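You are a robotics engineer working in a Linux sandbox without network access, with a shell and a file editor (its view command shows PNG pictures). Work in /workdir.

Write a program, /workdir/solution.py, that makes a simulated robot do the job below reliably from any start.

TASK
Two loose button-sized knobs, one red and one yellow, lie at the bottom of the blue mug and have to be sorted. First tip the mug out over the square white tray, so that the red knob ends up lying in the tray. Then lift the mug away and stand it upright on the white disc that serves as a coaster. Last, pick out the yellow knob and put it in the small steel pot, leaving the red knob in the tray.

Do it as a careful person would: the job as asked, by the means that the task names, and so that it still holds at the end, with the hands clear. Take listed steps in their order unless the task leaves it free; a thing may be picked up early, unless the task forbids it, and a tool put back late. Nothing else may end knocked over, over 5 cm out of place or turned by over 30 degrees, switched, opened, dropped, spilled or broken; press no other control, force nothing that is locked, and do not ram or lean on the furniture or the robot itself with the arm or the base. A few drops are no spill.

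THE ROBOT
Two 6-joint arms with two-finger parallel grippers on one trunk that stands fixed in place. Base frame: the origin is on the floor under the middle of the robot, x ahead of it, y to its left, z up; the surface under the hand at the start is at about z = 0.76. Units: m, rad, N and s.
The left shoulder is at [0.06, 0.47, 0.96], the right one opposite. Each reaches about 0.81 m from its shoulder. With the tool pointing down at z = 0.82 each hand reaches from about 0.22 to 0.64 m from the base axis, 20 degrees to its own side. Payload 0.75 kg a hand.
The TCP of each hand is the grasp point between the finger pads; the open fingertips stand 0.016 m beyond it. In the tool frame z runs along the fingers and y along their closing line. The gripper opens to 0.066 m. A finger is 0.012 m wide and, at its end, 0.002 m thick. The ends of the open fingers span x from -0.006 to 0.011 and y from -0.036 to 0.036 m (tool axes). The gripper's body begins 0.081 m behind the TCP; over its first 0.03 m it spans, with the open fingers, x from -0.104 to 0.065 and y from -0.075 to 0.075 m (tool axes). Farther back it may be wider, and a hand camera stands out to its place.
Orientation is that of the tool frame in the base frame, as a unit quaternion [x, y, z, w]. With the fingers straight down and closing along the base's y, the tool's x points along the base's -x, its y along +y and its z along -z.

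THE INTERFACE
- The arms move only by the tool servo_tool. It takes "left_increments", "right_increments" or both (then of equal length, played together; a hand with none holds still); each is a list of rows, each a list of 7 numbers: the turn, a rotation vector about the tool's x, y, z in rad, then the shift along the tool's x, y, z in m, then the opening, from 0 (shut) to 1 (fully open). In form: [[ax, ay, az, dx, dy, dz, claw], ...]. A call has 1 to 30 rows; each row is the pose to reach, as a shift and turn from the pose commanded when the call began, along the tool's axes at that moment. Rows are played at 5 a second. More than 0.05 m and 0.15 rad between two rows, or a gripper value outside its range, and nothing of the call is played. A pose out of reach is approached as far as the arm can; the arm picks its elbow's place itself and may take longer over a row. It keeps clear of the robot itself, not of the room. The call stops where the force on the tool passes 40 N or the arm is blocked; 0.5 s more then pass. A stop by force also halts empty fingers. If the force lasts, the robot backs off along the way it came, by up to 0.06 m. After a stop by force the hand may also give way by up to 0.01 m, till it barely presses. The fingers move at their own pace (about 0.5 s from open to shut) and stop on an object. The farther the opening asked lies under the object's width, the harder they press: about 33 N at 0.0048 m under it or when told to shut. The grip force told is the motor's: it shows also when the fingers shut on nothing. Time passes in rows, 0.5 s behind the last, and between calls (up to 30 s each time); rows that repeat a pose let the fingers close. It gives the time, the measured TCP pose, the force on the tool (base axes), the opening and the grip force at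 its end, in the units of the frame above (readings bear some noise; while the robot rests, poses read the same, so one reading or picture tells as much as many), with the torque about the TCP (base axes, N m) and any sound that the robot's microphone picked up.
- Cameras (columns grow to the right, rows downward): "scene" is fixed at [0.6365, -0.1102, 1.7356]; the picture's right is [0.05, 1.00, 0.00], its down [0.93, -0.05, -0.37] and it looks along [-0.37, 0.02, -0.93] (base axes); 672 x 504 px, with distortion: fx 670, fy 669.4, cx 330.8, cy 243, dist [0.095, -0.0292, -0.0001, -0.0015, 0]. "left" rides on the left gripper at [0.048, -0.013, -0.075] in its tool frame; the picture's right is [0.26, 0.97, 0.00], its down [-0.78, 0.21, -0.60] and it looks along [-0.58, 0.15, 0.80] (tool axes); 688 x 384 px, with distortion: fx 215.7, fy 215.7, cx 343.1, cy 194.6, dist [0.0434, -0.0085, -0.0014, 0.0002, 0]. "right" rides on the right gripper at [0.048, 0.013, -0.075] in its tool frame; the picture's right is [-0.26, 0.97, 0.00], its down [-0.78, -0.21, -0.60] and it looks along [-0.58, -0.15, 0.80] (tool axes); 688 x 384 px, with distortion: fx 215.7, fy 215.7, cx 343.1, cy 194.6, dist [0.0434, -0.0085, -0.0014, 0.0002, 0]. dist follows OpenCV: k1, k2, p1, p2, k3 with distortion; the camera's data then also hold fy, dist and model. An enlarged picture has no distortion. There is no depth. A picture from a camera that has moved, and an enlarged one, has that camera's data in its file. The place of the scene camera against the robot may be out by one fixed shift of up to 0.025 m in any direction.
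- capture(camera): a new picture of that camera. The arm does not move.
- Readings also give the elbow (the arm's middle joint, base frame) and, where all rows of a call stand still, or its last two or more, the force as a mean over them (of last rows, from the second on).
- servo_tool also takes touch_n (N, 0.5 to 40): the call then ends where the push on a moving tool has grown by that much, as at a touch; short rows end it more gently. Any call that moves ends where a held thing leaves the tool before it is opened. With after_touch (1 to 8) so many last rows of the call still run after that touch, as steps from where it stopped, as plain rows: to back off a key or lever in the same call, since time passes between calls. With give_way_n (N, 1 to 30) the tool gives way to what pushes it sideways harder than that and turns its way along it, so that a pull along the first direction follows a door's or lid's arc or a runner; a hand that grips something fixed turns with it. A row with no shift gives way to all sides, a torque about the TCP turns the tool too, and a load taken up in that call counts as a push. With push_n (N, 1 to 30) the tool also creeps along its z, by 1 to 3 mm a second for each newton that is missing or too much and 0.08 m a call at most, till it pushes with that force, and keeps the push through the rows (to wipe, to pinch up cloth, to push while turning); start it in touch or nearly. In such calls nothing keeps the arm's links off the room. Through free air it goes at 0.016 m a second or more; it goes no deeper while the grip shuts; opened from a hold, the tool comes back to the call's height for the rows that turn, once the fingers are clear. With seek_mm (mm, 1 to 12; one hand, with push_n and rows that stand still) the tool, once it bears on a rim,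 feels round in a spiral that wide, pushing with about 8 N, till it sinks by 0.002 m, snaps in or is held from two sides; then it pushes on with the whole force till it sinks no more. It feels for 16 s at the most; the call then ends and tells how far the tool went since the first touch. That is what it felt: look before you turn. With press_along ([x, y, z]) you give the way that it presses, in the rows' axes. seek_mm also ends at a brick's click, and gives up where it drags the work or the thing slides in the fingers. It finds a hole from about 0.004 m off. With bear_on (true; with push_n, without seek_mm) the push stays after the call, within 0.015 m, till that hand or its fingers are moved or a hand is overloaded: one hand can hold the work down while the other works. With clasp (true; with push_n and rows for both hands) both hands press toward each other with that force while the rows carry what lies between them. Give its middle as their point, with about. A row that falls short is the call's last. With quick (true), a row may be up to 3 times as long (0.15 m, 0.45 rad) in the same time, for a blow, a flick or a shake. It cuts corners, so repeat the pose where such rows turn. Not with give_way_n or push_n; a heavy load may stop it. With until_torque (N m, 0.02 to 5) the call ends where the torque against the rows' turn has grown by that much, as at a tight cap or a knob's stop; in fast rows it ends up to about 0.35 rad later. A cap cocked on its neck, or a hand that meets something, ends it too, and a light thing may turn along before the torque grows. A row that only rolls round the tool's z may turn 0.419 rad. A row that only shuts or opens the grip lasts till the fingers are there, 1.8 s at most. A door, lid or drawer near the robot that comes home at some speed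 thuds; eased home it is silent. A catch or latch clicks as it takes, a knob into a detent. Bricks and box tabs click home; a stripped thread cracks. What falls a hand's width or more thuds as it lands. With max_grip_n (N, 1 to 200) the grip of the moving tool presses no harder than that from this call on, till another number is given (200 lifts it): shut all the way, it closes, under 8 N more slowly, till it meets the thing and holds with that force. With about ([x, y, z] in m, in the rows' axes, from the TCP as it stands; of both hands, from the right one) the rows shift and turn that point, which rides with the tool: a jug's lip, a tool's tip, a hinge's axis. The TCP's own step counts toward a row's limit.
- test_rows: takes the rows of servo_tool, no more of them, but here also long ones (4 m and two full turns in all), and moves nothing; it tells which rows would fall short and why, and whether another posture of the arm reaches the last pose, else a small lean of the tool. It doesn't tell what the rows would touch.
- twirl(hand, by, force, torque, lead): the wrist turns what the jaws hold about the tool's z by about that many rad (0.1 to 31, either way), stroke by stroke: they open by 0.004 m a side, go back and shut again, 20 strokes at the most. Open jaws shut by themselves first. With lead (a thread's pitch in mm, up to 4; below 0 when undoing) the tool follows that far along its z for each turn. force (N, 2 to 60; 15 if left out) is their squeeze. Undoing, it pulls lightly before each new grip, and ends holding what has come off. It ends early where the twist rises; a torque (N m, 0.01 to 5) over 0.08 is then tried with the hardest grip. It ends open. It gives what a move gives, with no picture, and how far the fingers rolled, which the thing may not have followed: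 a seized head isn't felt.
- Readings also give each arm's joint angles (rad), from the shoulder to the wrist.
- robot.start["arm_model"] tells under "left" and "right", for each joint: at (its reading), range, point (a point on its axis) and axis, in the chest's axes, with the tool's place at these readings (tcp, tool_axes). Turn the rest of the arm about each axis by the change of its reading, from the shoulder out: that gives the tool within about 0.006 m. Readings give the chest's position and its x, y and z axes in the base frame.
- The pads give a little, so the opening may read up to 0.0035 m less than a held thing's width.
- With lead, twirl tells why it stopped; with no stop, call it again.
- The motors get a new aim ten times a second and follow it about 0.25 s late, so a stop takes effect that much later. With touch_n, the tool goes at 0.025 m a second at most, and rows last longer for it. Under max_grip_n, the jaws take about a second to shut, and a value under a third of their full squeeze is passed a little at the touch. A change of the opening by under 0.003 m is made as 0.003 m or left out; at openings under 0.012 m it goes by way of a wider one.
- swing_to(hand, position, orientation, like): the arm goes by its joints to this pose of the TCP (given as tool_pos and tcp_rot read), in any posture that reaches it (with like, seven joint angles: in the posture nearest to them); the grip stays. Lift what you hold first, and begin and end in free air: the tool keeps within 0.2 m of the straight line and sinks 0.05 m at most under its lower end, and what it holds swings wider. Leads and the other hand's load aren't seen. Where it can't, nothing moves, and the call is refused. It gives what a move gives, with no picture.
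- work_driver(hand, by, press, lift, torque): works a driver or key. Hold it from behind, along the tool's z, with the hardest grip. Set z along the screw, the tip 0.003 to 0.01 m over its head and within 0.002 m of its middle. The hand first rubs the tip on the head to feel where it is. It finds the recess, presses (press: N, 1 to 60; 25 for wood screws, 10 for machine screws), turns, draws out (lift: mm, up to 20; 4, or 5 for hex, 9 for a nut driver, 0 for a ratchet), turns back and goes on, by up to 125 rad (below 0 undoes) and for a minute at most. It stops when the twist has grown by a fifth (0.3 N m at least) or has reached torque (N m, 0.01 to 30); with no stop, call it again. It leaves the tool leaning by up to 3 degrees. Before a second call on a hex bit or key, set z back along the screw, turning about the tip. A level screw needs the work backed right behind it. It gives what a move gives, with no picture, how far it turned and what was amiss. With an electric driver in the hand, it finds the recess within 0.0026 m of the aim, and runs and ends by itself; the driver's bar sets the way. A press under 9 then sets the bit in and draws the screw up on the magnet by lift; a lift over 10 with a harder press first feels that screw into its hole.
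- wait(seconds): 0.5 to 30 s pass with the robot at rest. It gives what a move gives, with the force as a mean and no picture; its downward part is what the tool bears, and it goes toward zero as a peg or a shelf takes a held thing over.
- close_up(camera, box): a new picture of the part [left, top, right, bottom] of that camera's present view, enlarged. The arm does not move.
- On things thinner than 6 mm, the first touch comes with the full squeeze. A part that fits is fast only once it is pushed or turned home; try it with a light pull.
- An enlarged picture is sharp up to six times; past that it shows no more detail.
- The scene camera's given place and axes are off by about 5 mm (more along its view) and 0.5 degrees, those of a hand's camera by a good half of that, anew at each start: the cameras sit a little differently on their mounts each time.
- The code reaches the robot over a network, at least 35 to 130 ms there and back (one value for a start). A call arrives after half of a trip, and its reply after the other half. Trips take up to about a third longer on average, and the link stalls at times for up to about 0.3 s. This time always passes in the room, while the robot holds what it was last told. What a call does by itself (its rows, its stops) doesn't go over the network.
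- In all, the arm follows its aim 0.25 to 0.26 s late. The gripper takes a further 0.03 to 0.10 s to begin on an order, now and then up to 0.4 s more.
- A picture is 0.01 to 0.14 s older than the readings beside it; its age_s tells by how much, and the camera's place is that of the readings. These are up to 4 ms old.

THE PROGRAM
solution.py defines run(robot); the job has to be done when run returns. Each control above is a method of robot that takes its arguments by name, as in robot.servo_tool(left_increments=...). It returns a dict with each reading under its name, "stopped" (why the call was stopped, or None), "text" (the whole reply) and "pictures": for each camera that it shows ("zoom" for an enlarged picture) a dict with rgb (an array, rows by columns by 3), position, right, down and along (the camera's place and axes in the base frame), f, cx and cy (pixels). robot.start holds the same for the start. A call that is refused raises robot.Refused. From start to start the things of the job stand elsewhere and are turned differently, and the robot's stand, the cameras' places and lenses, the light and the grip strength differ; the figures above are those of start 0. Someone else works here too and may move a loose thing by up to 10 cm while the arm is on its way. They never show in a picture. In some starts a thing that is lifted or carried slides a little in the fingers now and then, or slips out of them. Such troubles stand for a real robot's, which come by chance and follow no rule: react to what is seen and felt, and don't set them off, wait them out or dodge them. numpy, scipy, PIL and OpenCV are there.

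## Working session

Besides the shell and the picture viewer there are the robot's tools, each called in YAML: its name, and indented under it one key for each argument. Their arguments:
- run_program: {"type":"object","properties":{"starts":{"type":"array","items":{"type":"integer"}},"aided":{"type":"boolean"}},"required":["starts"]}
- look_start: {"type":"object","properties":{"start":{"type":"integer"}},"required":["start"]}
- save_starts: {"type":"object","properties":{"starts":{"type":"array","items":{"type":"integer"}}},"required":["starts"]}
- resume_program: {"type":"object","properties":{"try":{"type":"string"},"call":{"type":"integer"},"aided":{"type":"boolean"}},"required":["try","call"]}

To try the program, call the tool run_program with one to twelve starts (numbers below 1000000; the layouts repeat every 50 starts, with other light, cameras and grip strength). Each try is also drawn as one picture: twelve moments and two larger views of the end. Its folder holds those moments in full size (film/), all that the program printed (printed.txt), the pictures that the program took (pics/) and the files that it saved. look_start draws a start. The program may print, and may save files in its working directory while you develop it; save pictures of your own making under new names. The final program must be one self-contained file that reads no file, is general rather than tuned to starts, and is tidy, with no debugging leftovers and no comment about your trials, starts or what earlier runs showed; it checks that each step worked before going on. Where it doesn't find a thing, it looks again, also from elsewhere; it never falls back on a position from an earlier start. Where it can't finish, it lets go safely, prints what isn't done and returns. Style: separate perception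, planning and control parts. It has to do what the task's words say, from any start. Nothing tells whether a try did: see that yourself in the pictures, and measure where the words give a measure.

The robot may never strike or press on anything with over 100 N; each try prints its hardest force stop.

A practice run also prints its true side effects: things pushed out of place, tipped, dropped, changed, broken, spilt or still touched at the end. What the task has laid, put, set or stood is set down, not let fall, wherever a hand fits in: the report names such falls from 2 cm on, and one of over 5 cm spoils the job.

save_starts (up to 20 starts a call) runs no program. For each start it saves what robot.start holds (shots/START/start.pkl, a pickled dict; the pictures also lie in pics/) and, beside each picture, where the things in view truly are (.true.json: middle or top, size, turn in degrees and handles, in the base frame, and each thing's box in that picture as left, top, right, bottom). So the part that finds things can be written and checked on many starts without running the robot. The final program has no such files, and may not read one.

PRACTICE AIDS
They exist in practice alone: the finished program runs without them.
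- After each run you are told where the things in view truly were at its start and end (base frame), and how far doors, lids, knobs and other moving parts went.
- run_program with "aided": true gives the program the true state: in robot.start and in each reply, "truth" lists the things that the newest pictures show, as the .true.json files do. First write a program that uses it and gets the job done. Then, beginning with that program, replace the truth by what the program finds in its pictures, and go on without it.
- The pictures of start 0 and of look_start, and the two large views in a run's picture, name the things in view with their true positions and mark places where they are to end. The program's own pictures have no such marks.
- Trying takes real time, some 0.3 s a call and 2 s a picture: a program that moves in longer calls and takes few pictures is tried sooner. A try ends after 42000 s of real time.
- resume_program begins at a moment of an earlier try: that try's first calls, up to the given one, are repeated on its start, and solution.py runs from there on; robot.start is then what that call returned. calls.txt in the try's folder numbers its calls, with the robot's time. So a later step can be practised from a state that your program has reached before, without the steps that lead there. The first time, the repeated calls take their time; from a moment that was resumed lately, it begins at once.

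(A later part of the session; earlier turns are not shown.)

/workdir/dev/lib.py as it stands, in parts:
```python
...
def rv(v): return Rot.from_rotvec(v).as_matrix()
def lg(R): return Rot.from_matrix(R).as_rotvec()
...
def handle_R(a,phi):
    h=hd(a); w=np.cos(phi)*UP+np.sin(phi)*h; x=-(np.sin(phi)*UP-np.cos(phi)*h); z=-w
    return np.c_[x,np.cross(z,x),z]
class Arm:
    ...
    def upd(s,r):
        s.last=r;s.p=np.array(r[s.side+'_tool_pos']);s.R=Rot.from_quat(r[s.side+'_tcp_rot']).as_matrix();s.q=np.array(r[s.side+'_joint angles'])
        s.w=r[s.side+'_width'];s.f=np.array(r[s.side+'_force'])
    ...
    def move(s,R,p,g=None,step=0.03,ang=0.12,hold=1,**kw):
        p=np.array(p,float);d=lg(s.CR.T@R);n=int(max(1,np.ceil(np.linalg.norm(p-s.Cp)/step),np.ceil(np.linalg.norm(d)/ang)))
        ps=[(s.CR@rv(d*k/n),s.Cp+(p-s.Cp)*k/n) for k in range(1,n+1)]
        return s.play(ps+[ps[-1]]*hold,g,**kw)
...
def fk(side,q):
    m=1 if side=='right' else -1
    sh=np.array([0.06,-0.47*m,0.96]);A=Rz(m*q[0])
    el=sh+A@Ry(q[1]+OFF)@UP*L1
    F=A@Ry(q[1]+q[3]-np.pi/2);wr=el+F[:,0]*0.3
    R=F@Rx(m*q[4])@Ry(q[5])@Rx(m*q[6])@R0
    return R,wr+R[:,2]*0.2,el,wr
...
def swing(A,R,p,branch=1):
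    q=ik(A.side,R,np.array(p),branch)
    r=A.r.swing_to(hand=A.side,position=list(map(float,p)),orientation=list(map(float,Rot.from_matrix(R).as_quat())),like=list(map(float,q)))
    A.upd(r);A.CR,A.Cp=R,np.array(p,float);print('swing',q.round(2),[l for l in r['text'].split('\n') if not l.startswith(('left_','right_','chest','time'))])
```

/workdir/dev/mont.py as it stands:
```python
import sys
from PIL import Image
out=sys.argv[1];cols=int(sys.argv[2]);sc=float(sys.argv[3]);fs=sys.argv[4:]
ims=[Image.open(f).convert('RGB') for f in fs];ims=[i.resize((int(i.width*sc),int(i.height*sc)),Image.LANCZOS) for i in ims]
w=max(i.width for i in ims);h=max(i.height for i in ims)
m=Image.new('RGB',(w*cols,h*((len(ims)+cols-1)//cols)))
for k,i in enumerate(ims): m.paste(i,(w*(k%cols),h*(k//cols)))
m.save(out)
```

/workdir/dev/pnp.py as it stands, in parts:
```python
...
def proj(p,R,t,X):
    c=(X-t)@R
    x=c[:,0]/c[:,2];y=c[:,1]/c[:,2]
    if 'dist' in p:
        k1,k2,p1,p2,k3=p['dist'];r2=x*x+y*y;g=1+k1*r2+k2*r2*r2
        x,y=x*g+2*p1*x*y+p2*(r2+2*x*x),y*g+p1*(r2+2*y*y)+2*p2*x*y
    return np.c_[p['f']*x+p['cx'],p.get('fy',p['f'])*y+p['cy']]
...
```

run_program:
  starts: [8,1]
  aided: true

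```text
start 8: the program ran to its end; ended at 129 s after 101 calls; force stops 0; side effects: none; picture: runs/005_start8/film.png
truly, at the start (base frame, m): mug middle [0.448, -0.278, 0.807], turned -148.0 degrees; badge tub middle [0.348, -0.047, 0.775], turned -71.0 degrees; spare knob middle [0.472, -0.262, 0.775], turned -148.0 degrees; badge tub top [0.348, -0.047, 0.763], turned -71.0 degrees; blank disc middle [0.43, 0.22, 0.761], turned -90.0 degrees; spare knob middle [0.454, -0.274, 0.775], turned -148.0 degrees; cleaning pot middle [0.293, 0.218, 0.803], turned -98.0 degrees; mixer sixth channel fader middle [0.554, -0.235, 0.829], slid to 0.0 (shut 0.0, open 0.066); mixer fifth channel fader middle [0.554, -0.181, 0.829], slid to 0.0 (shut 0.0, open 0.066); mixer fourth channel fader middle [0.554, -0.127, 0.829], slid to 0.0 (shut 0.0, open 0.066); mixer third channel fader middle [0.554, -0.073, 0.829], slid to 0.0 (shut 0.0, open 0.066); mixer second channel fader middle [0.554, -0.019, 0.829], slid to 0.0 (shut 0.0, open 0.066); mixer main fader middle [0.62, -0.318, 0.829], slid to 0.066 (shut 0.0, open 0.066); cassette recorder stop key middle [0.53, 0.143, 0.819], slid to -0.0 (shut 0.0, open 0.003); mixer sixth channel mute switch middle [0.657, -0.235, 0.827], turned to -7.0 degrees (shut -7.0, open 7.0); drum machine first step key middle [0.529, -0.446, 0.808], slid to -0.0 (shut 0.0, open 0.003)
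truly, at the end (base frame, m): mug middle [0.448, -0.278, 0.807], turned -148.0 degrees; badge tub middle [0.348, -0.047, 0.775], turned -71.0 degrees; spare knob middle [0.472, -0.262, 0.775], turned -148.0 degrees; badge tub top [0.348, -0.047, 0.763], turned -71.0 degrees; blank disc middle [0.43, 0.22, 0.761], turned -90.0 degrees; spare knob middle [0.454, -0.274, 0.775], turned -148.0 degrees; cleaning pot middle [0.293, 0.218, 0.803], turned -98.0 degrees; drum machine third step key middle [0.529, -0.517, 0.808], slid to -0.0 (shut 0.0, open 0.003); drum machine second step key middle [0.529, -0.482, 0.808], slid to -0.0 (shut 0.0, open 0.003); drum machine fourth step key middle [0.529, -0.553, 0.808], slid to -0.0 (shut 0.0, open 0.003); drum machine first step key middle [0.529, -0.446, 0.808], slid to -0.0 (shut 0.0, open 0.003); drum machine fifth step key middle [0.529, -0.588, 0.808], slid to -0.0 (shut 0.0, open 0.003); drum machine sixth step key middle [0.529, -0.624, 0.808], slid to -0.0 (shut 0.0, open 0.003); cell tester lid middle [0.553, 0.39, 0.82], turned to -0.0 degrees (shut 0.0, open 100.0); drum machine seventh step key middle [0.529, -0.659, 0.808], slid to -0.0 (shut 0.0, open 0.003); cell tester test key middle [0.532, 0.342, 0.799], slid to -0.0 (shut 0.0, open 0.003)
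truly, parts that move: mixer sixth channel fader slides from 0 (shut) to 66 (open) mm: 0 at the start, 0 to 0 on the way, 0 at the end; mixer fifth channel fader slides from 0 (shut) to 66 (open) mm: 0 at the start, 0 to 0 on the way, 0 at the end; mixer fourth channel fader slides from 0 (shut) to 66 (open) mm: 0 at the start, 0 to 0 on the way, 0 at the end; mixer third channel fader slides from 0 (shut) to 66 (open) mm: 0 at the start, 0 to 0 on the way, 0 at the end; mixer second channel fader slides from 0 (shut) to 66 (open) mm: 0 at the start, 0 to 0 on the way, 0 at the end; mixer main fader slides from 0 (shut) to 66 (open) mm: 66 at the start, 66 to 66 on the way, 66 at the end; cassette recorder stop key slides from 0 (shut) to 3 (open) mm: -0 at the start, -0 to -0 on the way, -0 at the end; mixer sixth channel mute switch turns from -7 (shut) to 7 (open) degrees: -7 at the start, -7 to -7 on the way, -7 at the end

.
.
.
.
.
.
.
.
.
.
.
.
.
.
.
.
.
.
.
.
.
.
.
.
.
.
.
.
.
.
.
.
.
.
.
.
.
.
.
.
.
.
.
.
.
.
.
.
.
.
.
.
.
.
.
.
.
.
.
.
.
.
.
.
.
.
.
.
.
.
.
.
.
.
.
.
.
.
.
.
.
.
.
.
.
.
.
.
.
.
.
.
.
.
.
.
.
.
.
.
.
.
.
.
.
.
.
.
.
.
.
.
.
.
.
.
.
.
.
.
.
.
.
.
.
.
.
.
.
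.
.
.
.
.
.
.
.
.
.
.
.
.
.
.
.
.
.
.
.
.
.
.
.
.
.
.
.
.
.
.
.
.
.
.
.
.
.
.
.
.
.
.
.
.
.
.
.
.
.
.
.
.
.
.
.
.
.
.
.
.
.
.
.
.
.
.
.
.
.
.
.
.
.
.
.
.
.
.
.
.
.
.
.
.
.
.
.
.
.
.
.
.
.
.
.
.
.
.
.
.
.
.
.
.
.
.
.
.
.
.
.
.
.
.
.
.
.
.
.
.
.
.
.
.
.
.
.
.
.
.
.
.
.
.
.
.
.
.
.
.
.
.
.
.
.
.
.
.
.
.
.
.
.
.
.
.
.
.
.
.
.
.
.
.
.
.
.
.
.
.
.
.
.
.
.
.
.
.
.
.
.
.
.
.
.
.
.
.
.
.
.
.
.
.
.
.
.
.
.
.
.
.
.
.
.
.
.
.
.
.
.
.
.
.
.
.
.
.
.
.
.
.
.
.
.
.
.
.
.
.
.
.
.
.
.
.
.
.
.
.
.
.
.
.
.
.
.
.
.
.
.
.
.
.
.
.
.
.
.
.
.
.
.
.
.
.
.
.
.
.
.
.
.
.
.
.
.
.
.
.
.
.
.
.
.
.
.
.
.
.
.
.
.
.
.
.
.
.
.
.
.
.
.
.
.
.
.
.
.
.
.
.
.
.
.
.
.
.
.
.
.
.
.
.
.
.
.
.
.
.
.
.
.
.
.
.
.
.
.
.
.
.
.
.
.
.
.
.
.
.
.
.
.
.
.
.
.
.
.
.
.
.
.
.
.
.
.
.
.
.
.
.
.
.
.
.
.
.
.
.
.
.
.
.
.
.
.
.
.
.
.
.
.
.
.
.
.
.
.
.
.
.
.
.
.
.
.
.
.
.
.
.
.
.
.
.
.
.
.
.
.
.
.
.
.
.
.
.
.
.
.
.
.
.
.
.
.
.
.
.
.
.
.
.
.
.
.
.
.
.
.
.
.
.
.
.
.
.
.
.
.
.
.
.
.
.
.
.
.
.
.
.
.
.
.
.
.
.
.
.
.
.
.
.
.
.
.
.
.
.
.
.
.
.
.
.
.
.
.
.
.
.
.
.
.
.
.
.
.
.
.
.
.
.
.
.
.
.
.
.
.
.
.
.
.
.
.
.
.
.
.
.
.
.
.
.
.
.
.
.
.
.
.
.
.
.
.
.
.
.
.
.
.
.
.
.
.
.
.
.
.
.
.
.
.
.
.
.
.
.
.
.
.
.
.
.
.
.
.
.
.
.
.
.
.
.
.
.
.
.
.
.
.
.
.
.
.
.
.
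.
.
.
.
.
.
.
.
.
.
.
.
.
.
.
.
.
.
.
.
.
.
.
.
.
.
.
.
.
.
.
.
.
.
.
.
.
.
.
.
.
.
.
.
.
.
.
.
.
.
.
.
.
.
.
.
.
.
.
.
.
.
.
.
.
.
.
.
.
.
.
.
.
.
.
.
.
.
.
.
.
.
.
.
.
.
.
.
.
.
.
.
.
.
.
.
.
.
.
.
.
.
.
.
.
.
.
.
.
.
.
.
.
.
.
.
.
.
.
.
.
.
.
.
.
.
.
.
.
.
.
.
.
.
.
.
.
.
.
.
.
.
.
.
.
.
.
.
.
.
.
.
.
.
.
.
.
.
.
.
.
.
.
.
.
.
.
.
.
.
.
.
.
.
.
.
.
.
.
.
.
.
.
.
.
.
.
.
.
.
.
.
.
.
.
.
.
.
.
.
.
.
.
.
.
.
.
.
.
.
.
.
.
.
.
.
.
.
.
.
.
.
.
.
.
.
.
.
.
.
.
.
.
.
.
.
.
.
.
.
.
.
.
.
.
.
.
.
.
.
.
.
.
.
.
.
.
.
.
.
.
.
.
.
.
.
.
.
.
.
.
.
.
.
.
.
.
.
.
.
.
.
.
.
.
.
.
.
.
.
.
.
.
.
.
.
.
.
.
.
.
.
.
.
.
.
.
.
.
.
.
.
.
.
.
.
.
.
.
.
.
.
.
.
.
.
.
.
.
.
.
.
.
.
.
.
.
.
.
.
.
.
.
.
.
.
.
.
.
.
.
.
.
.
.
.
.
.
.
.
.
.
.
.
.
.
.
.
.
.
.
.
.
.
.
.
.
.
.
.
.
.
.
.
.
.
.
.
.
.
.
.
.
.
.
.
.
.
.
.
.
.
.
.
.
.
.
.
.
.
.
.
.
.
.
.
.
.
.
.
.
.
.
.
.
.
.
.
.
.
.
.
.
.
.
.
.
.
.
.
.
.
.
.
.
.
.
.
.
.
.
.
.
.
.
.
.
.
.
.
.
.
.
.
.
.
.
.
.
.
.
.
.
.
.
.
.
.
.
.
.
.
.
.
.
.
.
.
.
.
.
.
.
.
.
.
.
.
.
.
.
.
.
.
.
.
.
.
.
.
.
.
.
.
.
.
.
.
.
.

start 1: the program ran to its end; ended at 129 s after 101 calls; force stops 0; side effects: none; picture: runs/005_start1/film.png
truly, at the start (base frame, m): mug middle [0.402, -0.286, 0.807], turned 97.0 degrees; badge tub middle [0.37, -0.04, 0.775], turned -90.0 degrees; spare knob middle [0.405, -0.315, 0.775], turned 97.0 degrees; badge tub top [0.37, -0.04, 0.763], turned -90.0 degrees; blank disc middle [0.43, 0.17, 0.761], turned -90.0 degrees; spare knob middle [0.403, -0.293, 0.775], turned 97.0 degrees; cleaning pot middle [0.303, 0.218, 0.803], turned 17.0 degrees; cassette recorder stop key middle [0.53, 0.093, 0.819], slid to -0.0 (shut 0.0, open 0.003); cassette recorder forward key middle [0.53, 0.124, 0.819], slid to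 -0.0 (shut 0.0, open 0.003); mixer second channel fader middle [0.554, -0.069, 0.829], slid to 0.0 (shut 0.0, open 0.066); cassette recorder rewind key middle [0.53, 0.155, 0.819], slid to -0.0 (shut 0.0, open 0.003); mixer first channel fader middle [0.587, -0.015, 0.829], slid to 0.033 (shut 0.0, open 0.066); cassette recorder level knob middle [0.583, 0.099, 0.825], turned to 135.0 degrees (shut 0.0, open 270.0); cassette recorder play key middle [0.53, 0.186, 0.819], slid to -0.0 (shut 0.0, open 0.003); mixer third channel fader middle [0.554, -0.123, 0.829], slid to 0.0 (shut 0.0, open 0.066); mixer fifth channel fader middle [0.554, -0.231, 0.829], slid to 0.0 (shut 0.0, open 0.066)
truly, at the end (base frame, m): mug middle [0.402, -0.286, 0.807], turned 97.0 degrees; badge tub middle [0.37, -0.04, 0.775], turned -90.0 degrees; spare knob middle [0.405, -0.315, 0.775], turned 97.0 degrees; badge tub top [0.37, -0.04, 0.763], turned -90.0 degrees; blank disc middle [0.43, 0.17, 0.761], turned -90.0 degrees; spare knob middle [0.403, -0.293, 0.775], turned 97.0 degrees; cleaning pot middle [0.303, 0.218, 0.803], turned 17.0 degrees; drum machine first step key middle [0.529, -0.496, 0.808], slid to -0.0 (shut 0.0, open 0.003); drum machine second step key middle [0.529, -0.532, 0.808], slid to -0.0 (shut 0.0, open 0.003); drum machine third step key middle [0.529, -0.567, 0.808], slid to -0.0 (shut 0.0, open 0.003); drum machine fourth step key middle [0.529, -0.603, 0.808], slid to -0.0 (shut 0.0, open 0.003); drum machine fifth step key middle [0.529, -0.638, 0.808], slid to -0.0 (shut 0.0, open 0.003); drum machine sixth step key middle [0.529, -0.674, 0.808], slid to -0.0 (shut 0.0, open 0.003); cell tester lid middle [0.553, 0.34, 0.82], turned to -0.0 degrees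 (shut 0.0, open 100.0)
truly, parts that move: cassette recorder stop key slides from 0 (shut) to 3 (open) mm: -0 at the start, -0 to -0 on the way, -0 at the end; cassette recorder forward key slides from 0 (shut) to 3 (open) mm: -0 at the start, -0 to -0 on the way, -0 at the end; mixer second channel fader slides from 0 (shut) to 66 (open) mm: 0 at the start, 0 to 0 on the way, 0 at the end; cassette recorder rewind key slides from 0 (shut) to 3 (open) mm: -0 at the start, -0 to -0 on the way, -0 at the end; mixer first channel fader slides from 0 (shut) to 66 (open) mm: 33 at the start, 33 to 33 on the way, 33 at the end; cassette recorder level knob turns from 0 (shut) to 270 (open) degrees: 135 at the start, 135 to 135 on the way, 135 at the end; cassette recorder play key slides from 0 (shut) to 3 (open) mm: -0 at the start, -0 to -0 on the way, -0 at the end; mixer third channel fader slides from 0 (shut) to 66 (open) mm: 0 at the start, 0 to 0 on the way, 0 at the end

.
.
.
.
.
.
.
.
.
.
.
.
.
.
.
.
.
.
.
.
.
.
.
.
.
.
.
.
.
.
.
.
.
.
.
.
.
.
.
.
.
.
.
.
.
.
.
.
.
.
.
.
.
.
.
.
.
.
.
.
.
.
.
.
.
.
.
.
.
.
.
.
.
.
.
.
.
.
.
.
.
.
.
.
.
.
.
.
.
.
.
.
.
.
.
.
.
.
.
.
.
.
.
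.
.
.
.
.
.
.
.
.
.
.
.
.
.
.
.
.
.
.
.
.
.
.
.
.
.
.
.
.
.
.
.
.
.
.
.
.
.
.
.
.
.
.
.
.
.
.
.
.
.
.
.
.
.
.
.
.
.
.
.
.
.
.
.
.
.
.
.
.
.
.
.
.
.
.
.
.
.
.
.
.
.
.
.
.
.
.
.
.
.
.
.
.
.
.
.
.
.
.
.
.
.
.
.
.
.
.
.
.
.
.
.
.
.
.
.
.
.
.
.
.
.
.
.
.
.
.
.
.
.
.
.
.
.
.
.
.
.
.
.
.
.
.
.
.
.
.
.
.
.
.
.
.
.
.
.
.
.
.
.
.
.
.
.
.
.
.
.
.
.
.
.
.
.
.
.
.
.
.
.
.
.
.
.
.
.
.
.
.
.
.
.
.
.
.
.
.
.
.
.
.
.
.
.
.
.
.
.
.
.
.
.
.
.
.
.
.
.
.
.
.
.
.
.
.
.
.
.
.
.
.
.
.
.
.
.
.
.
.
.
.
.
.
.
.
.
.
.
.
.
.
.
.
.
.
.
.
.
.
.
.
.
.
.
.
.
.
.
.
.
.
.
.
.
.
.
.
.
.
.
.
.
.
.
.
.
.
.
.
.
.
.
.
.
.
.
.
.
.
.
.
.
.
.
.
.
.
.
.
.
.
.
.
.
.
.
.
.
.
.
.
.
.
.
.
.
.
.
.
.
.
.
.
.
.
.
.
.
.
.
.
.
.
.
.
.
.
.
.
.
.
.
.
.
.
.
.
.
.
.
.
.
.
.
.
.
.
.
.
.
.
.
.
.
.
.
.
.
.
.
.
.
.
.
.
.
.
.
.
.
.
.
.
.
.
.
.
.
.
.
.
.
.
.
.
.
.
.
.
.
.
.
.
.
.
.
.
.
.
.
.
.
.
.
.
.
.
.
.
.
.
.
.
.
.
.
.
.
.
.
.
.
.
.
.
.
.
.
.
.
.
.
.
.
.
.
.
.
.
.
.
.
.
.
.
.
.
.
.
.
.
.
.
.
.
.
.
.
.
.
.
.
.
.
.
.
.
.
.
.
.
.
.
.
.
.
.
.
.
.
.
.
.
.
.
.
.
.
.
.
.
.
.
.
.
.
.
.
.
.
.
.
.
.
.
.
.
.
.
.
.
.
.
.
.
.
.
.
.
.
.
.
.
.
.
.
.
.
.
.
.
.
.
.
.
.
.
.
.
.
.
.
.
.
.
.
.
.
.
.
.
.
.
.
.
.
.
.
.
.
.
.
.
.
.
.
.
.
.
.
.
.
.
.
.
.
.
.
.
.
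.
.
.
.
.
.
.
.
.
.
.
.
.
.
.
.
.
.
.
.
.
.
.
.
.
.
.
.
.
.
.
.
.
.
.
.
.
.
.
.
.
.
.
.
.
.
.
.
.
.
.
.
.
.
.
.
.
.
.
.
.
.
.
.
.
.
.
.
.
.
.
.
.
.
.
.
.
.
.
.
.
.
.
.
.
.
.
.
.
.
.
.
.
.
.
.
.
.
.
.
.
.
.
.
.
.
.
.
.
.
.
.
.
.
.
.
.
.
.
.
.
.
.
.
.
.
.
.
.
.
.
.
.
.
.
.
.
.
.
.
.
.
.
.
.
.
.
.
.
.
.
.
.
.
.
.
.
.
.
.
.
.
.
.
.
.
.
.
.
.
.
.
.
.
.
.
.
.
.
.
.
.
.
.
.
.
.
.
.
.
.
.
.
.
.
.
.
.
.
.
.
.
.
.
.
.
.
.
.
.
.
.
.
.
.
.
.
.
.
.
.
.
.
.
.
.
.
.
.
.
.
.
.
.
.
.
.
.
.
.
.
.
.
.
.
.
.
.
.
.
.
.
.
.
.
.
.
.
.
.
.
.
.
.
.
.
.
.
.
.
.
.
.
.
.
.
.
.
.
.
.
.
.
.
.
.
.
.
.
.
.
.
.
.
.
.
.
.
.
.
.
.
.
.
.
.
.
.
.
.
.
.
.
.
.
.
.
.
.
.
.
.
.
.
.
.
.
.
.
.
.
.
.
.
.
.
.
.
.
.
.
.
.
.
.
.
.
.
.
.
.
.
.
.
.
.
.
.
.
.
.
.
.
.
.
.
.
.
.
.
.
.
.
.
.
.
.
.
.
.
.
.
.
.
.
.
.
.
.
.
.
.
.
.
.
.
.
.
.
.
.
.
.
.
.
.
.
.
.
.
.
.
.
.
.
.
.
.
.
.
.
.
.
.
.
.
.
.
.
.
.
.
.
.
.
.
.
.
.
.
.
.
.
.
.
.
.
.
.
.
.
.
.
.
.
.
.
.
.
.
.
.
.
.
.
.
.
.
.
.
.
.
.
.
.
.
.
.
.
.
.
.
.
.
.
.
.
.
.
.
.
.
.
.
.
.
.
.
.
.
.
.
.
.
.
.
.
.
.
.
.
.
.
.
.
.
.
.
.
.
.
.
.
.
.
.
.
.
.
.
.
.
.
.
.
.
.
.
.
.
.
.
.
.
.
.
```

```bash
cd /workdir; python3 dev/mont.py /tmp/a.png 3 0.75 $(ls runs/005_start1/pics/*right.png | sed -n 2,7p) $(ls runs/005_start1/pics/*left.png | sed -n 2,7p)
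```

```text
(no output)
```

View /tmp/a.png

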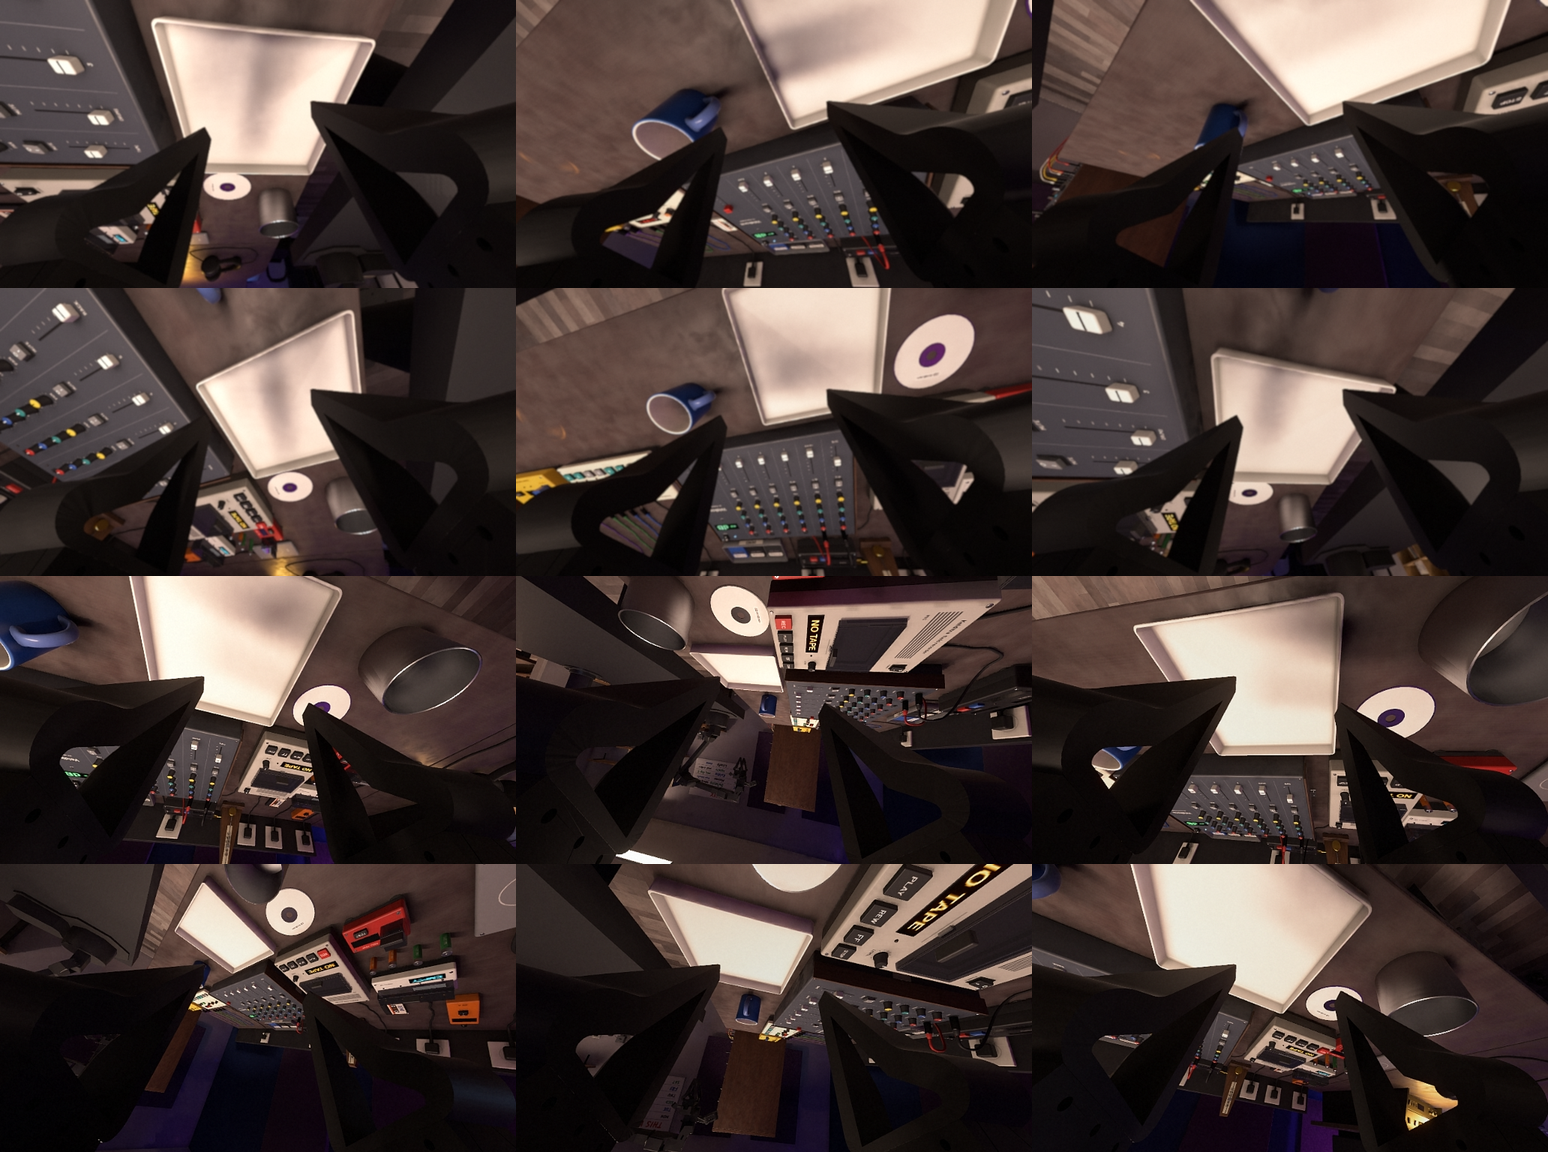

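```bash
cd /workdir; cat > dev/errfit.py <<'E'
import sys,pickle;sys.path.insert(0,'/workdir/dev')
from lib import *
from pnp import proj
from scipy.optimize import least_squares
np.set_printoptions(precision=1,suppress=True,linewidth=200)
def axes(side,q):
    R,p,el,wr=fk(side,q);out=[]
    for j in (0,1,3,4,5,6):
        d=np.array(q,float);d[j]+=1e-5;R2,p2,_,_=fk(side,d);out.append(np.r_[lg(R2@R.T),p2-p]/1e-5)
    return np.array(out).T
def grav(side,q):
    def U(q):
        R,p,el,wr=fk(side,q);return 9.81*(0.4*el[2]+0.9*(el[2]+wr[2])/2+0.9*(wr+R[:,2]*0.08)[2])
    out=[]
    for j in (0,1,3,4,5,6):
        d=np.array(q,float);d[j]+=1e-5;out.append(-(U(d)-U(q))/1e-5)
    return np.array(out)
for run in sys.argv[1:]:
  log=pickle.load(open(run+'/log.pkl','rb'))
  for side in('right','left'):
    D=[]
    for sd,w,r in log:
        if sd!=side: continue
        p=r['pictures'][side];H,W=p['rgb'].shape[:2]
        th=[t for t in r['truth'] if 'box' in t and('moves' in t and 'lid' not in t['name'] or 'knob' in t['name'] or 'disc' in t['name']) and t['box'][0]>1 and t['box'][1]>1 and t['box'][2]<W-2 and t['box'][3]<H-2 and t['box'][2]-t['box'][0]<45 and 'disc' not in t['name']]
        if not th: continue
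        X=np.array([t['centre'] for t in th]);b=np.array([t['box'] for t in th],float)
        q=w[side+'_joint angles'];D.append((p,X,(b[:,:2]+b[:,2:])/2,axes(side,q),grav(side,q),np.array(w[side+'_tool_pos']),Rot.from_quat(w[side+'_tcp_rot']).as_matrix()))
    for mode in('tool','off','off+g','off+g+tool'):
        def f(v):
            out=[]
            for p,X,uv,J,g,tp,tR in D:
                dq=(v[:6] if 'off' in mode else 0)+(v[6:12]*g if '+g' in mode else 0)+np.zeros(6);e=J@dq
                Rc=np.c_[p['right'],p['down'],p['along']];dR=rv(e[:3]+tR@v[12:15])
                out.append((proj(p,dR@Rc,tp+e[3:]+tR@v[15:18]+dR@(p['position']-tp),X)-uv).ravel())
            t='tool' in mode
            return np.concatenate(out+[v[:6]/0.1,v[6:12]/0.05,v[12:15]/(0.1 if t else 0.004),v[15:18]/(0.02 if t else 0.002)])
        r=least_squares(f,np.zeros(18),loss='soft_l1');v=r.x
        print(run[-7:],side,len(D),mode,'res px %.2f'%np.abs(r.fun[:-18]).mean(),'off',np.degrees(v[:6]),'k',np.degrees(v[6:12]),'mount',np.degrees(v[12:15]),v[15:]*1e3)
E
python3 dev/errfit.py runs/005_start8 runs/005_start1
```

```text
_start8 right 0 tool res px nan off [0. 0. 0. 0. 0. 0.] k [0. 0. 0. 0. 0. 0.] mount [0. 0. 0.] [0. 0. 0.]
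_start8 right 0 off res px nan off [0. 0. 0. 0. 0. 0.] k [0. 0. 0. 0. 0. 0.] mount [0. 0. 0.] [0. 0. 0.]
_start8 right 0 off+g res px nan off [0. 0. 0. 0. 0. 0.] k [0. 0. 0. 0. 0. 0.] mount [0. 0. 0.] [0. 0. 0.]
_start8 right 0 off+g+tool res px nan off [0. 0. 0. 0. 0. 0.] k [0. 0. 0. 0. 0. 0.] mount [0. 0. 0.] [0. 0. 0.]
_start8 left 0 tool res px nan off [0. 0. 0. 0. 0. 0.] k [0. 0. 0. 0. 0. 0.] mount [0. 0. 0.] [0. 0. 0.]
_start8 left 0 off res px nan off [0. 0. 0. 0. 0. 0.] k [0. 0. 0. 0. 0. 0.] mount [0. 0. 0.] [0. 0. 0.]
_start8 left 0 off+g res px nan off [0. 0. 0. 0. 0. 0.] k [0. 0. 0. 0. 0. 0.] mount [0. 0. 0.] [0. 0. 0.]
_start8 left 0 off+g+tool res px nan off [0. 0. 0. 0. 0. 0.] k [0. 0. 0. 0. 0. 0.] mount [0. 0. 0.] [0. 0. 0.]
_start1 right 0 tool res px nan off [0. 0. 0. 0. 0. 0.] k [0. 0. 0. 0. 0. 0.] mount [0. 0. 0.] [0. 0. 0.]
_start1 right 0 off res px nan off [0. 0. 0. 0. 0. 0.] k [0. 0. 0. 0. 0. 0.] mount [0. 0. 0.] [0. 0. 0.]
_start1 right 0 off+g res px nan off [0. 0. 0. 0. 0. 0.] k [0. 0. 0. 0. 0. 0.] mount [0. 0. 0.] [0. 0. 0.]
_start1 right 0 off+g+tool res px nan off [0. 0. 0. 0. 0. 0.] k [0. 0. 0. 0. 0. 0.] mount [0. 0. 0.] [0. 0. 0.]
_start1 left 0 tool res px nan off [0. 0. 0. 0. 0. 0.] k [0. 0. 0. 0. 0. 0.] mount [0. 0. 0.] [0. 0. 0.]
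_start1 left 0 off res px nan off [0. 0. 0. 0. 0. 0.] k [0. 0. 0. 0. 0. 0.] mount [0. 0. 0.] [0. 0. 0.]
_start1 left 0 off+g res px nan off [0. 0. 0. 0. 0. 0.] k [0. 0. 0. 0. 0. 0.] mount [0. 0. 0.] [0. 0. 0.]
_start1 left 0 off+g+tool res px nan off [0. 0. 0. 0. 0. 0.] k [0. 0. 0. 0. 0. 0.] mount [0. 0. 0.] [0. 0. 0.]/workdir/dev/errfit.py:39: RuntimeWarning: Mean of empty slice.
  print(run[-7:],side,len(D),mode,'res px %.2f'%np.abs(r.fun[:-18]).mean(),'off',np.degrees(v[:6]),'k',np.degrees(v[6:12]),'mount',np.degrees(v[12:15]),v[15:]*1e3)
numpy/_core/_methods.py:144: RuntimeWarning: invalid value encountered in scalar divide
  ret = ret.dtype.type(ret / rcount)
```

```bash
cd /workdir; python3 - <<'E'
import pickle
log=pickle.load(open('runs/005_start1/log.pkl','rb'))
sd,w,r=log[1]
print(r['truth'][0]); print(w['truth'][0]); print([k for k in r])
print(r['pictures']['right'].keys())
E
ls runs/005_start1/pics | head -12
```

```text
{'name': 'mug', 'centre': [0.402, -0.286, 0.807], 'size': [0.116, 0.078, 0.095], 'yaw': 97.0, 'tilt': 0, 'foot_top_z': [0.76, 0.855], 'handles': [[0.395, -0.233, 0.815]]}
{'name': 'mug', 'centre': [0.402, -0.286, 0.807], 'size': [0.116, 0.078, 0.095], 'yaw': 97.0, 'tilt': 0, 'foot_top_z': [0.76, 0.855], 'handles': [[0.395, -0.233, 0.815]]}
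['stopped', 'text', 'taken', 'truth', 'pictures']
dict_keys(['position', 'right', 'down', 'along', 'f', 'cx', 'cy', 'fy', 'dist', 'model', 'age_s', 'rgb'])
000_left.json
000_left.png
000_right.json
000_right.png
000_scene.json
000_scene.png
004_scene.json
004_scene.png
007_right.json
007_right.png
011_right.json
011_right.png
```

```bash
cd /workdir; cat >> dev/lib.py <<'E'
import builtins
def print(*a,**k):
    with open('log.txt','a') as f: builtins.print(*a,file=f,**k)
def zoom_at(robot,A,X,half):
    m=1 if A.side=='right' else -1
    al=np.array([-0.577,-0.153*m,0.802]);ri=np.array([-0.256*m,0.9667,0]);Rc=A.R@np.c_[ri,np.cross(al,ri),al];t=A.p+A.R@[0.048,0.013*m,-0.075]
    c=(np.array(X)-t)@Rc;u=343+215.7*c[0]/c[2];v=194+215.7*c[1]/c[2]
    return robot.close_up(camera=A.side,box=[int(max(0,u-half*1.8)),int(max(0,v-half)),int(min(688,u+half*1.8)),int(min(384,v+half))])
E
cat > solution.py <<'E'
import sys,pickle; sys.path.insert(0,'/workdir/dev')
from lib import *
def run(robot):
    robot.start=robot.wait(seconds=0.5)
    A=Arm(robot,'right');L=Arm(robot,'left')
    A.move(A.CR,A.Cp+[0,0,0.05]);A.move(handle_R(np.radians(-170),np.radians(55)),[0.45,-0.42,0.97])
    swing(L,handle_R(np.radians(120),0),[0.32,0.0,0.92]);L.upd(robot.wait(seconds=1));robot.capture(camera='left')
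    zoom_at(robot,L,[0.351,-0.154,0.772],35);zoom_at(robot,L,[0.303,-0.067,0.773],35)
    swing(L,handle_R(np.radians(110),0.5),[0.33,-0.04,0.88],1);L.upd(robot.wait(seconds=1));robot.capture(camera='left')
    zoom_at(robot,L,[0.351,-0.154,0.772],35)
    swing(L,handle_R(np.radians(150),0),[0.31,0.21,0.95],1);L.upd(robot.wait(seconds=1));robot.capture(camera='left')
E
```

```text
(no output)
```

resume_program:
  try: "004_start8"
  call: 30
  aided: true

```text
start 8: the program ran to its end; ended at 65 s after 15 calls; force stops 0; side effects: tea mug tipped; picture: runs/006_start8/film.png
truly, at the start (base frame, m): mug middle [0.448, -0.278, 0.807], turned -148.0 degrees; badge tub middle [0.348, -0.047, 0.775], turned -71.0 degrees; spare knob middle [0.472, -0.262, 0.775], turned -148.0 degrees; badge tub top [0.348, -0.047, 0.763], turned -71.0 degrees; blank disc middle [0.43, 0.22, 0.761], turned -90.0 degrees; spare knob middle [0.454, -0.274, 0.775], turned -148.0 degrees; cleaning pot middle [0.293, 0.218, 0.803], turned -98.0 degrees; mixer sixth channel fader middle [0.554, -0.235, 0.829], slid to 0.0 (shut 0.0, open 0.066); mixer fifth channel fader middle [0.554, -0.181, 0.829], slid to 0.0 (shut 0.0, open 0.066); mixer fourth channel fader middle [0.554, -0.127, 0.829], slid to 0.0 (shut 0.0, open 0.066); mixer third channel fader middle [0.554, -0.073, 0.829], slid to 0.0 (shut 0.0, open 0.066); mixer second channel fader middle [0.554, -0.019, 0.829], slid to 0.0 (shut 0.0, open 0.066); mixer main fader middle [0.62, -0.318, 0.829], slid to 0.066 (shut 0.0, open 0.066); cassette recorder stop key middle [0.53, 0.143, 0.819], slid to -0.0 (shut 0.0, open 0.003); mixer sixth channel mute switch middle [0.657, -0.235, 0.827], turned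 to -7.0 degrees (shut -7.0, open 7.0); drum machine first step key middle [0.529, -0.446, 0.808], slid to -0.0 (shut 0.0, open 0.003)
truly, at the end (base frame, m): mug middle [0.32, -0.132, 0.802], turned 169.0 degrees; badge tub middle [0.348, -0.05, 0.775], turned -71.0 degrees; badge tub top [0.348, -0.05, 0.763], turned -71.0 degrees; blank disc middle [0.43, 0.22, 0.761], turned -90.0 degrees; spare knob middle [0.303, -0.068, 0.773], turned -103.0 degrees; cleaning pot middle [0.293, 0.218, 0.803], turned -98.0 degrees; drum machine first step key middle [0.529, -0.446, 0.808], slid to -0.0 (shut 0.0, open 0.003); drum machine second step key middle [0.529, -0.482, 0.808], slid to -0.0 (shut 0.0, open 0.003); drum machine third step key middle [0.529, -0.517, 0.808], slid to -0.0 (shut 0.0, open 0.003); drum machine voice selector middle [0.607, -0.455, 0.814], turned to 0.0 degrees (shut 0.0, open 120.0); drum machine fourth step key middle [0.529, -0.553, 0.808], slid to -0.0 (shut 0.0, open 0.003); mixer main fader middle [0.62, -0.318, 0.829], slid to 0.066 (shut 0.0, open 0.066); mixer sixth channel fader middle [0.554, -0.235, 0.829], slid to 0.0 (shut 0.0, open 0.066); cassette recorder rewind key middle [0.53, 0.205, 0.819], slid to -0.0 (shut 0.0, open 0.003); drum machine tempo knob middle [0.607, -0.51, 0.814], turned to 135.0 degrees (shut 0.0, open 270.0); cassette recorder play key middle [0.53, 0.236, 0.819], slid to -0.0 (shut 0.0, open 0.003)
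truly, parts that move: mixer sixth channel fader slides from 0 (shut) to 66 (open) mm: 0 at the start, 0 to 0 on the way, 0 at the end; mixer fifth channel fader slides from 0 (shut) to 66 (open) mm: 0 at the start, 0 to 0 on the way, 0 at the end; mixer fourth channel fader slides from 0 (shut) to 66 (open) mm: 0 at the start, 0 to 0 on the way, 0 at the end; mixer third channel fader slides from 0 (shut) to 66 (open) mm: 0 at the start, 0 to 0 on the way, 0 at the end; mixer second channel fader slides from 0 (shut) to 66 (open) mm: 0 at the start, 0 to 0 on the way, 0 at the end; mixer main fader slides from 0 (shut) to 66 (open) mm: 66 at the start, 66 to 66 on the way, 66 at the end; cassette recorder stop key slides from 0 (shut) to 3 (open) mm: -0 at the start, -0 to -0 on the way, -0 at the end; mixer sixth channel mute switch turns from -7 (shut) to 7 (open) degrees: -7 at the start, -7 to -7 on the way, -7 at the end
```

```bash
cd /workdir; cat runs/006_start8/log.txt | cut -c1-300; ls runs/006_start8/pics/*.png | tail -6; python3 dev/mont.py /tmp/a.png 2 0.9 $(ls runs/006_start8/pics/*.png | tail -6)
```

```text
swing [ 1.07  0.7   0.    0.98 -0.    1.47  0.02] []
swing [ 1.06  0.56  0.    1.45  0.13  0.64 -0.25] []
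swing [ 0.81  0.07  0.    1.86 -0.    1.21  0.28] []
runs/006_start8/pics/045_left.png
runs/006_start8/pics/046_zoom.png
runs/006_start8/pics/047_zoom.png
runs/006_start8/pics/051_left.png
runs/006_start8/pics/052_zoom.png
runs/006_start8/pics/055_left.png
```

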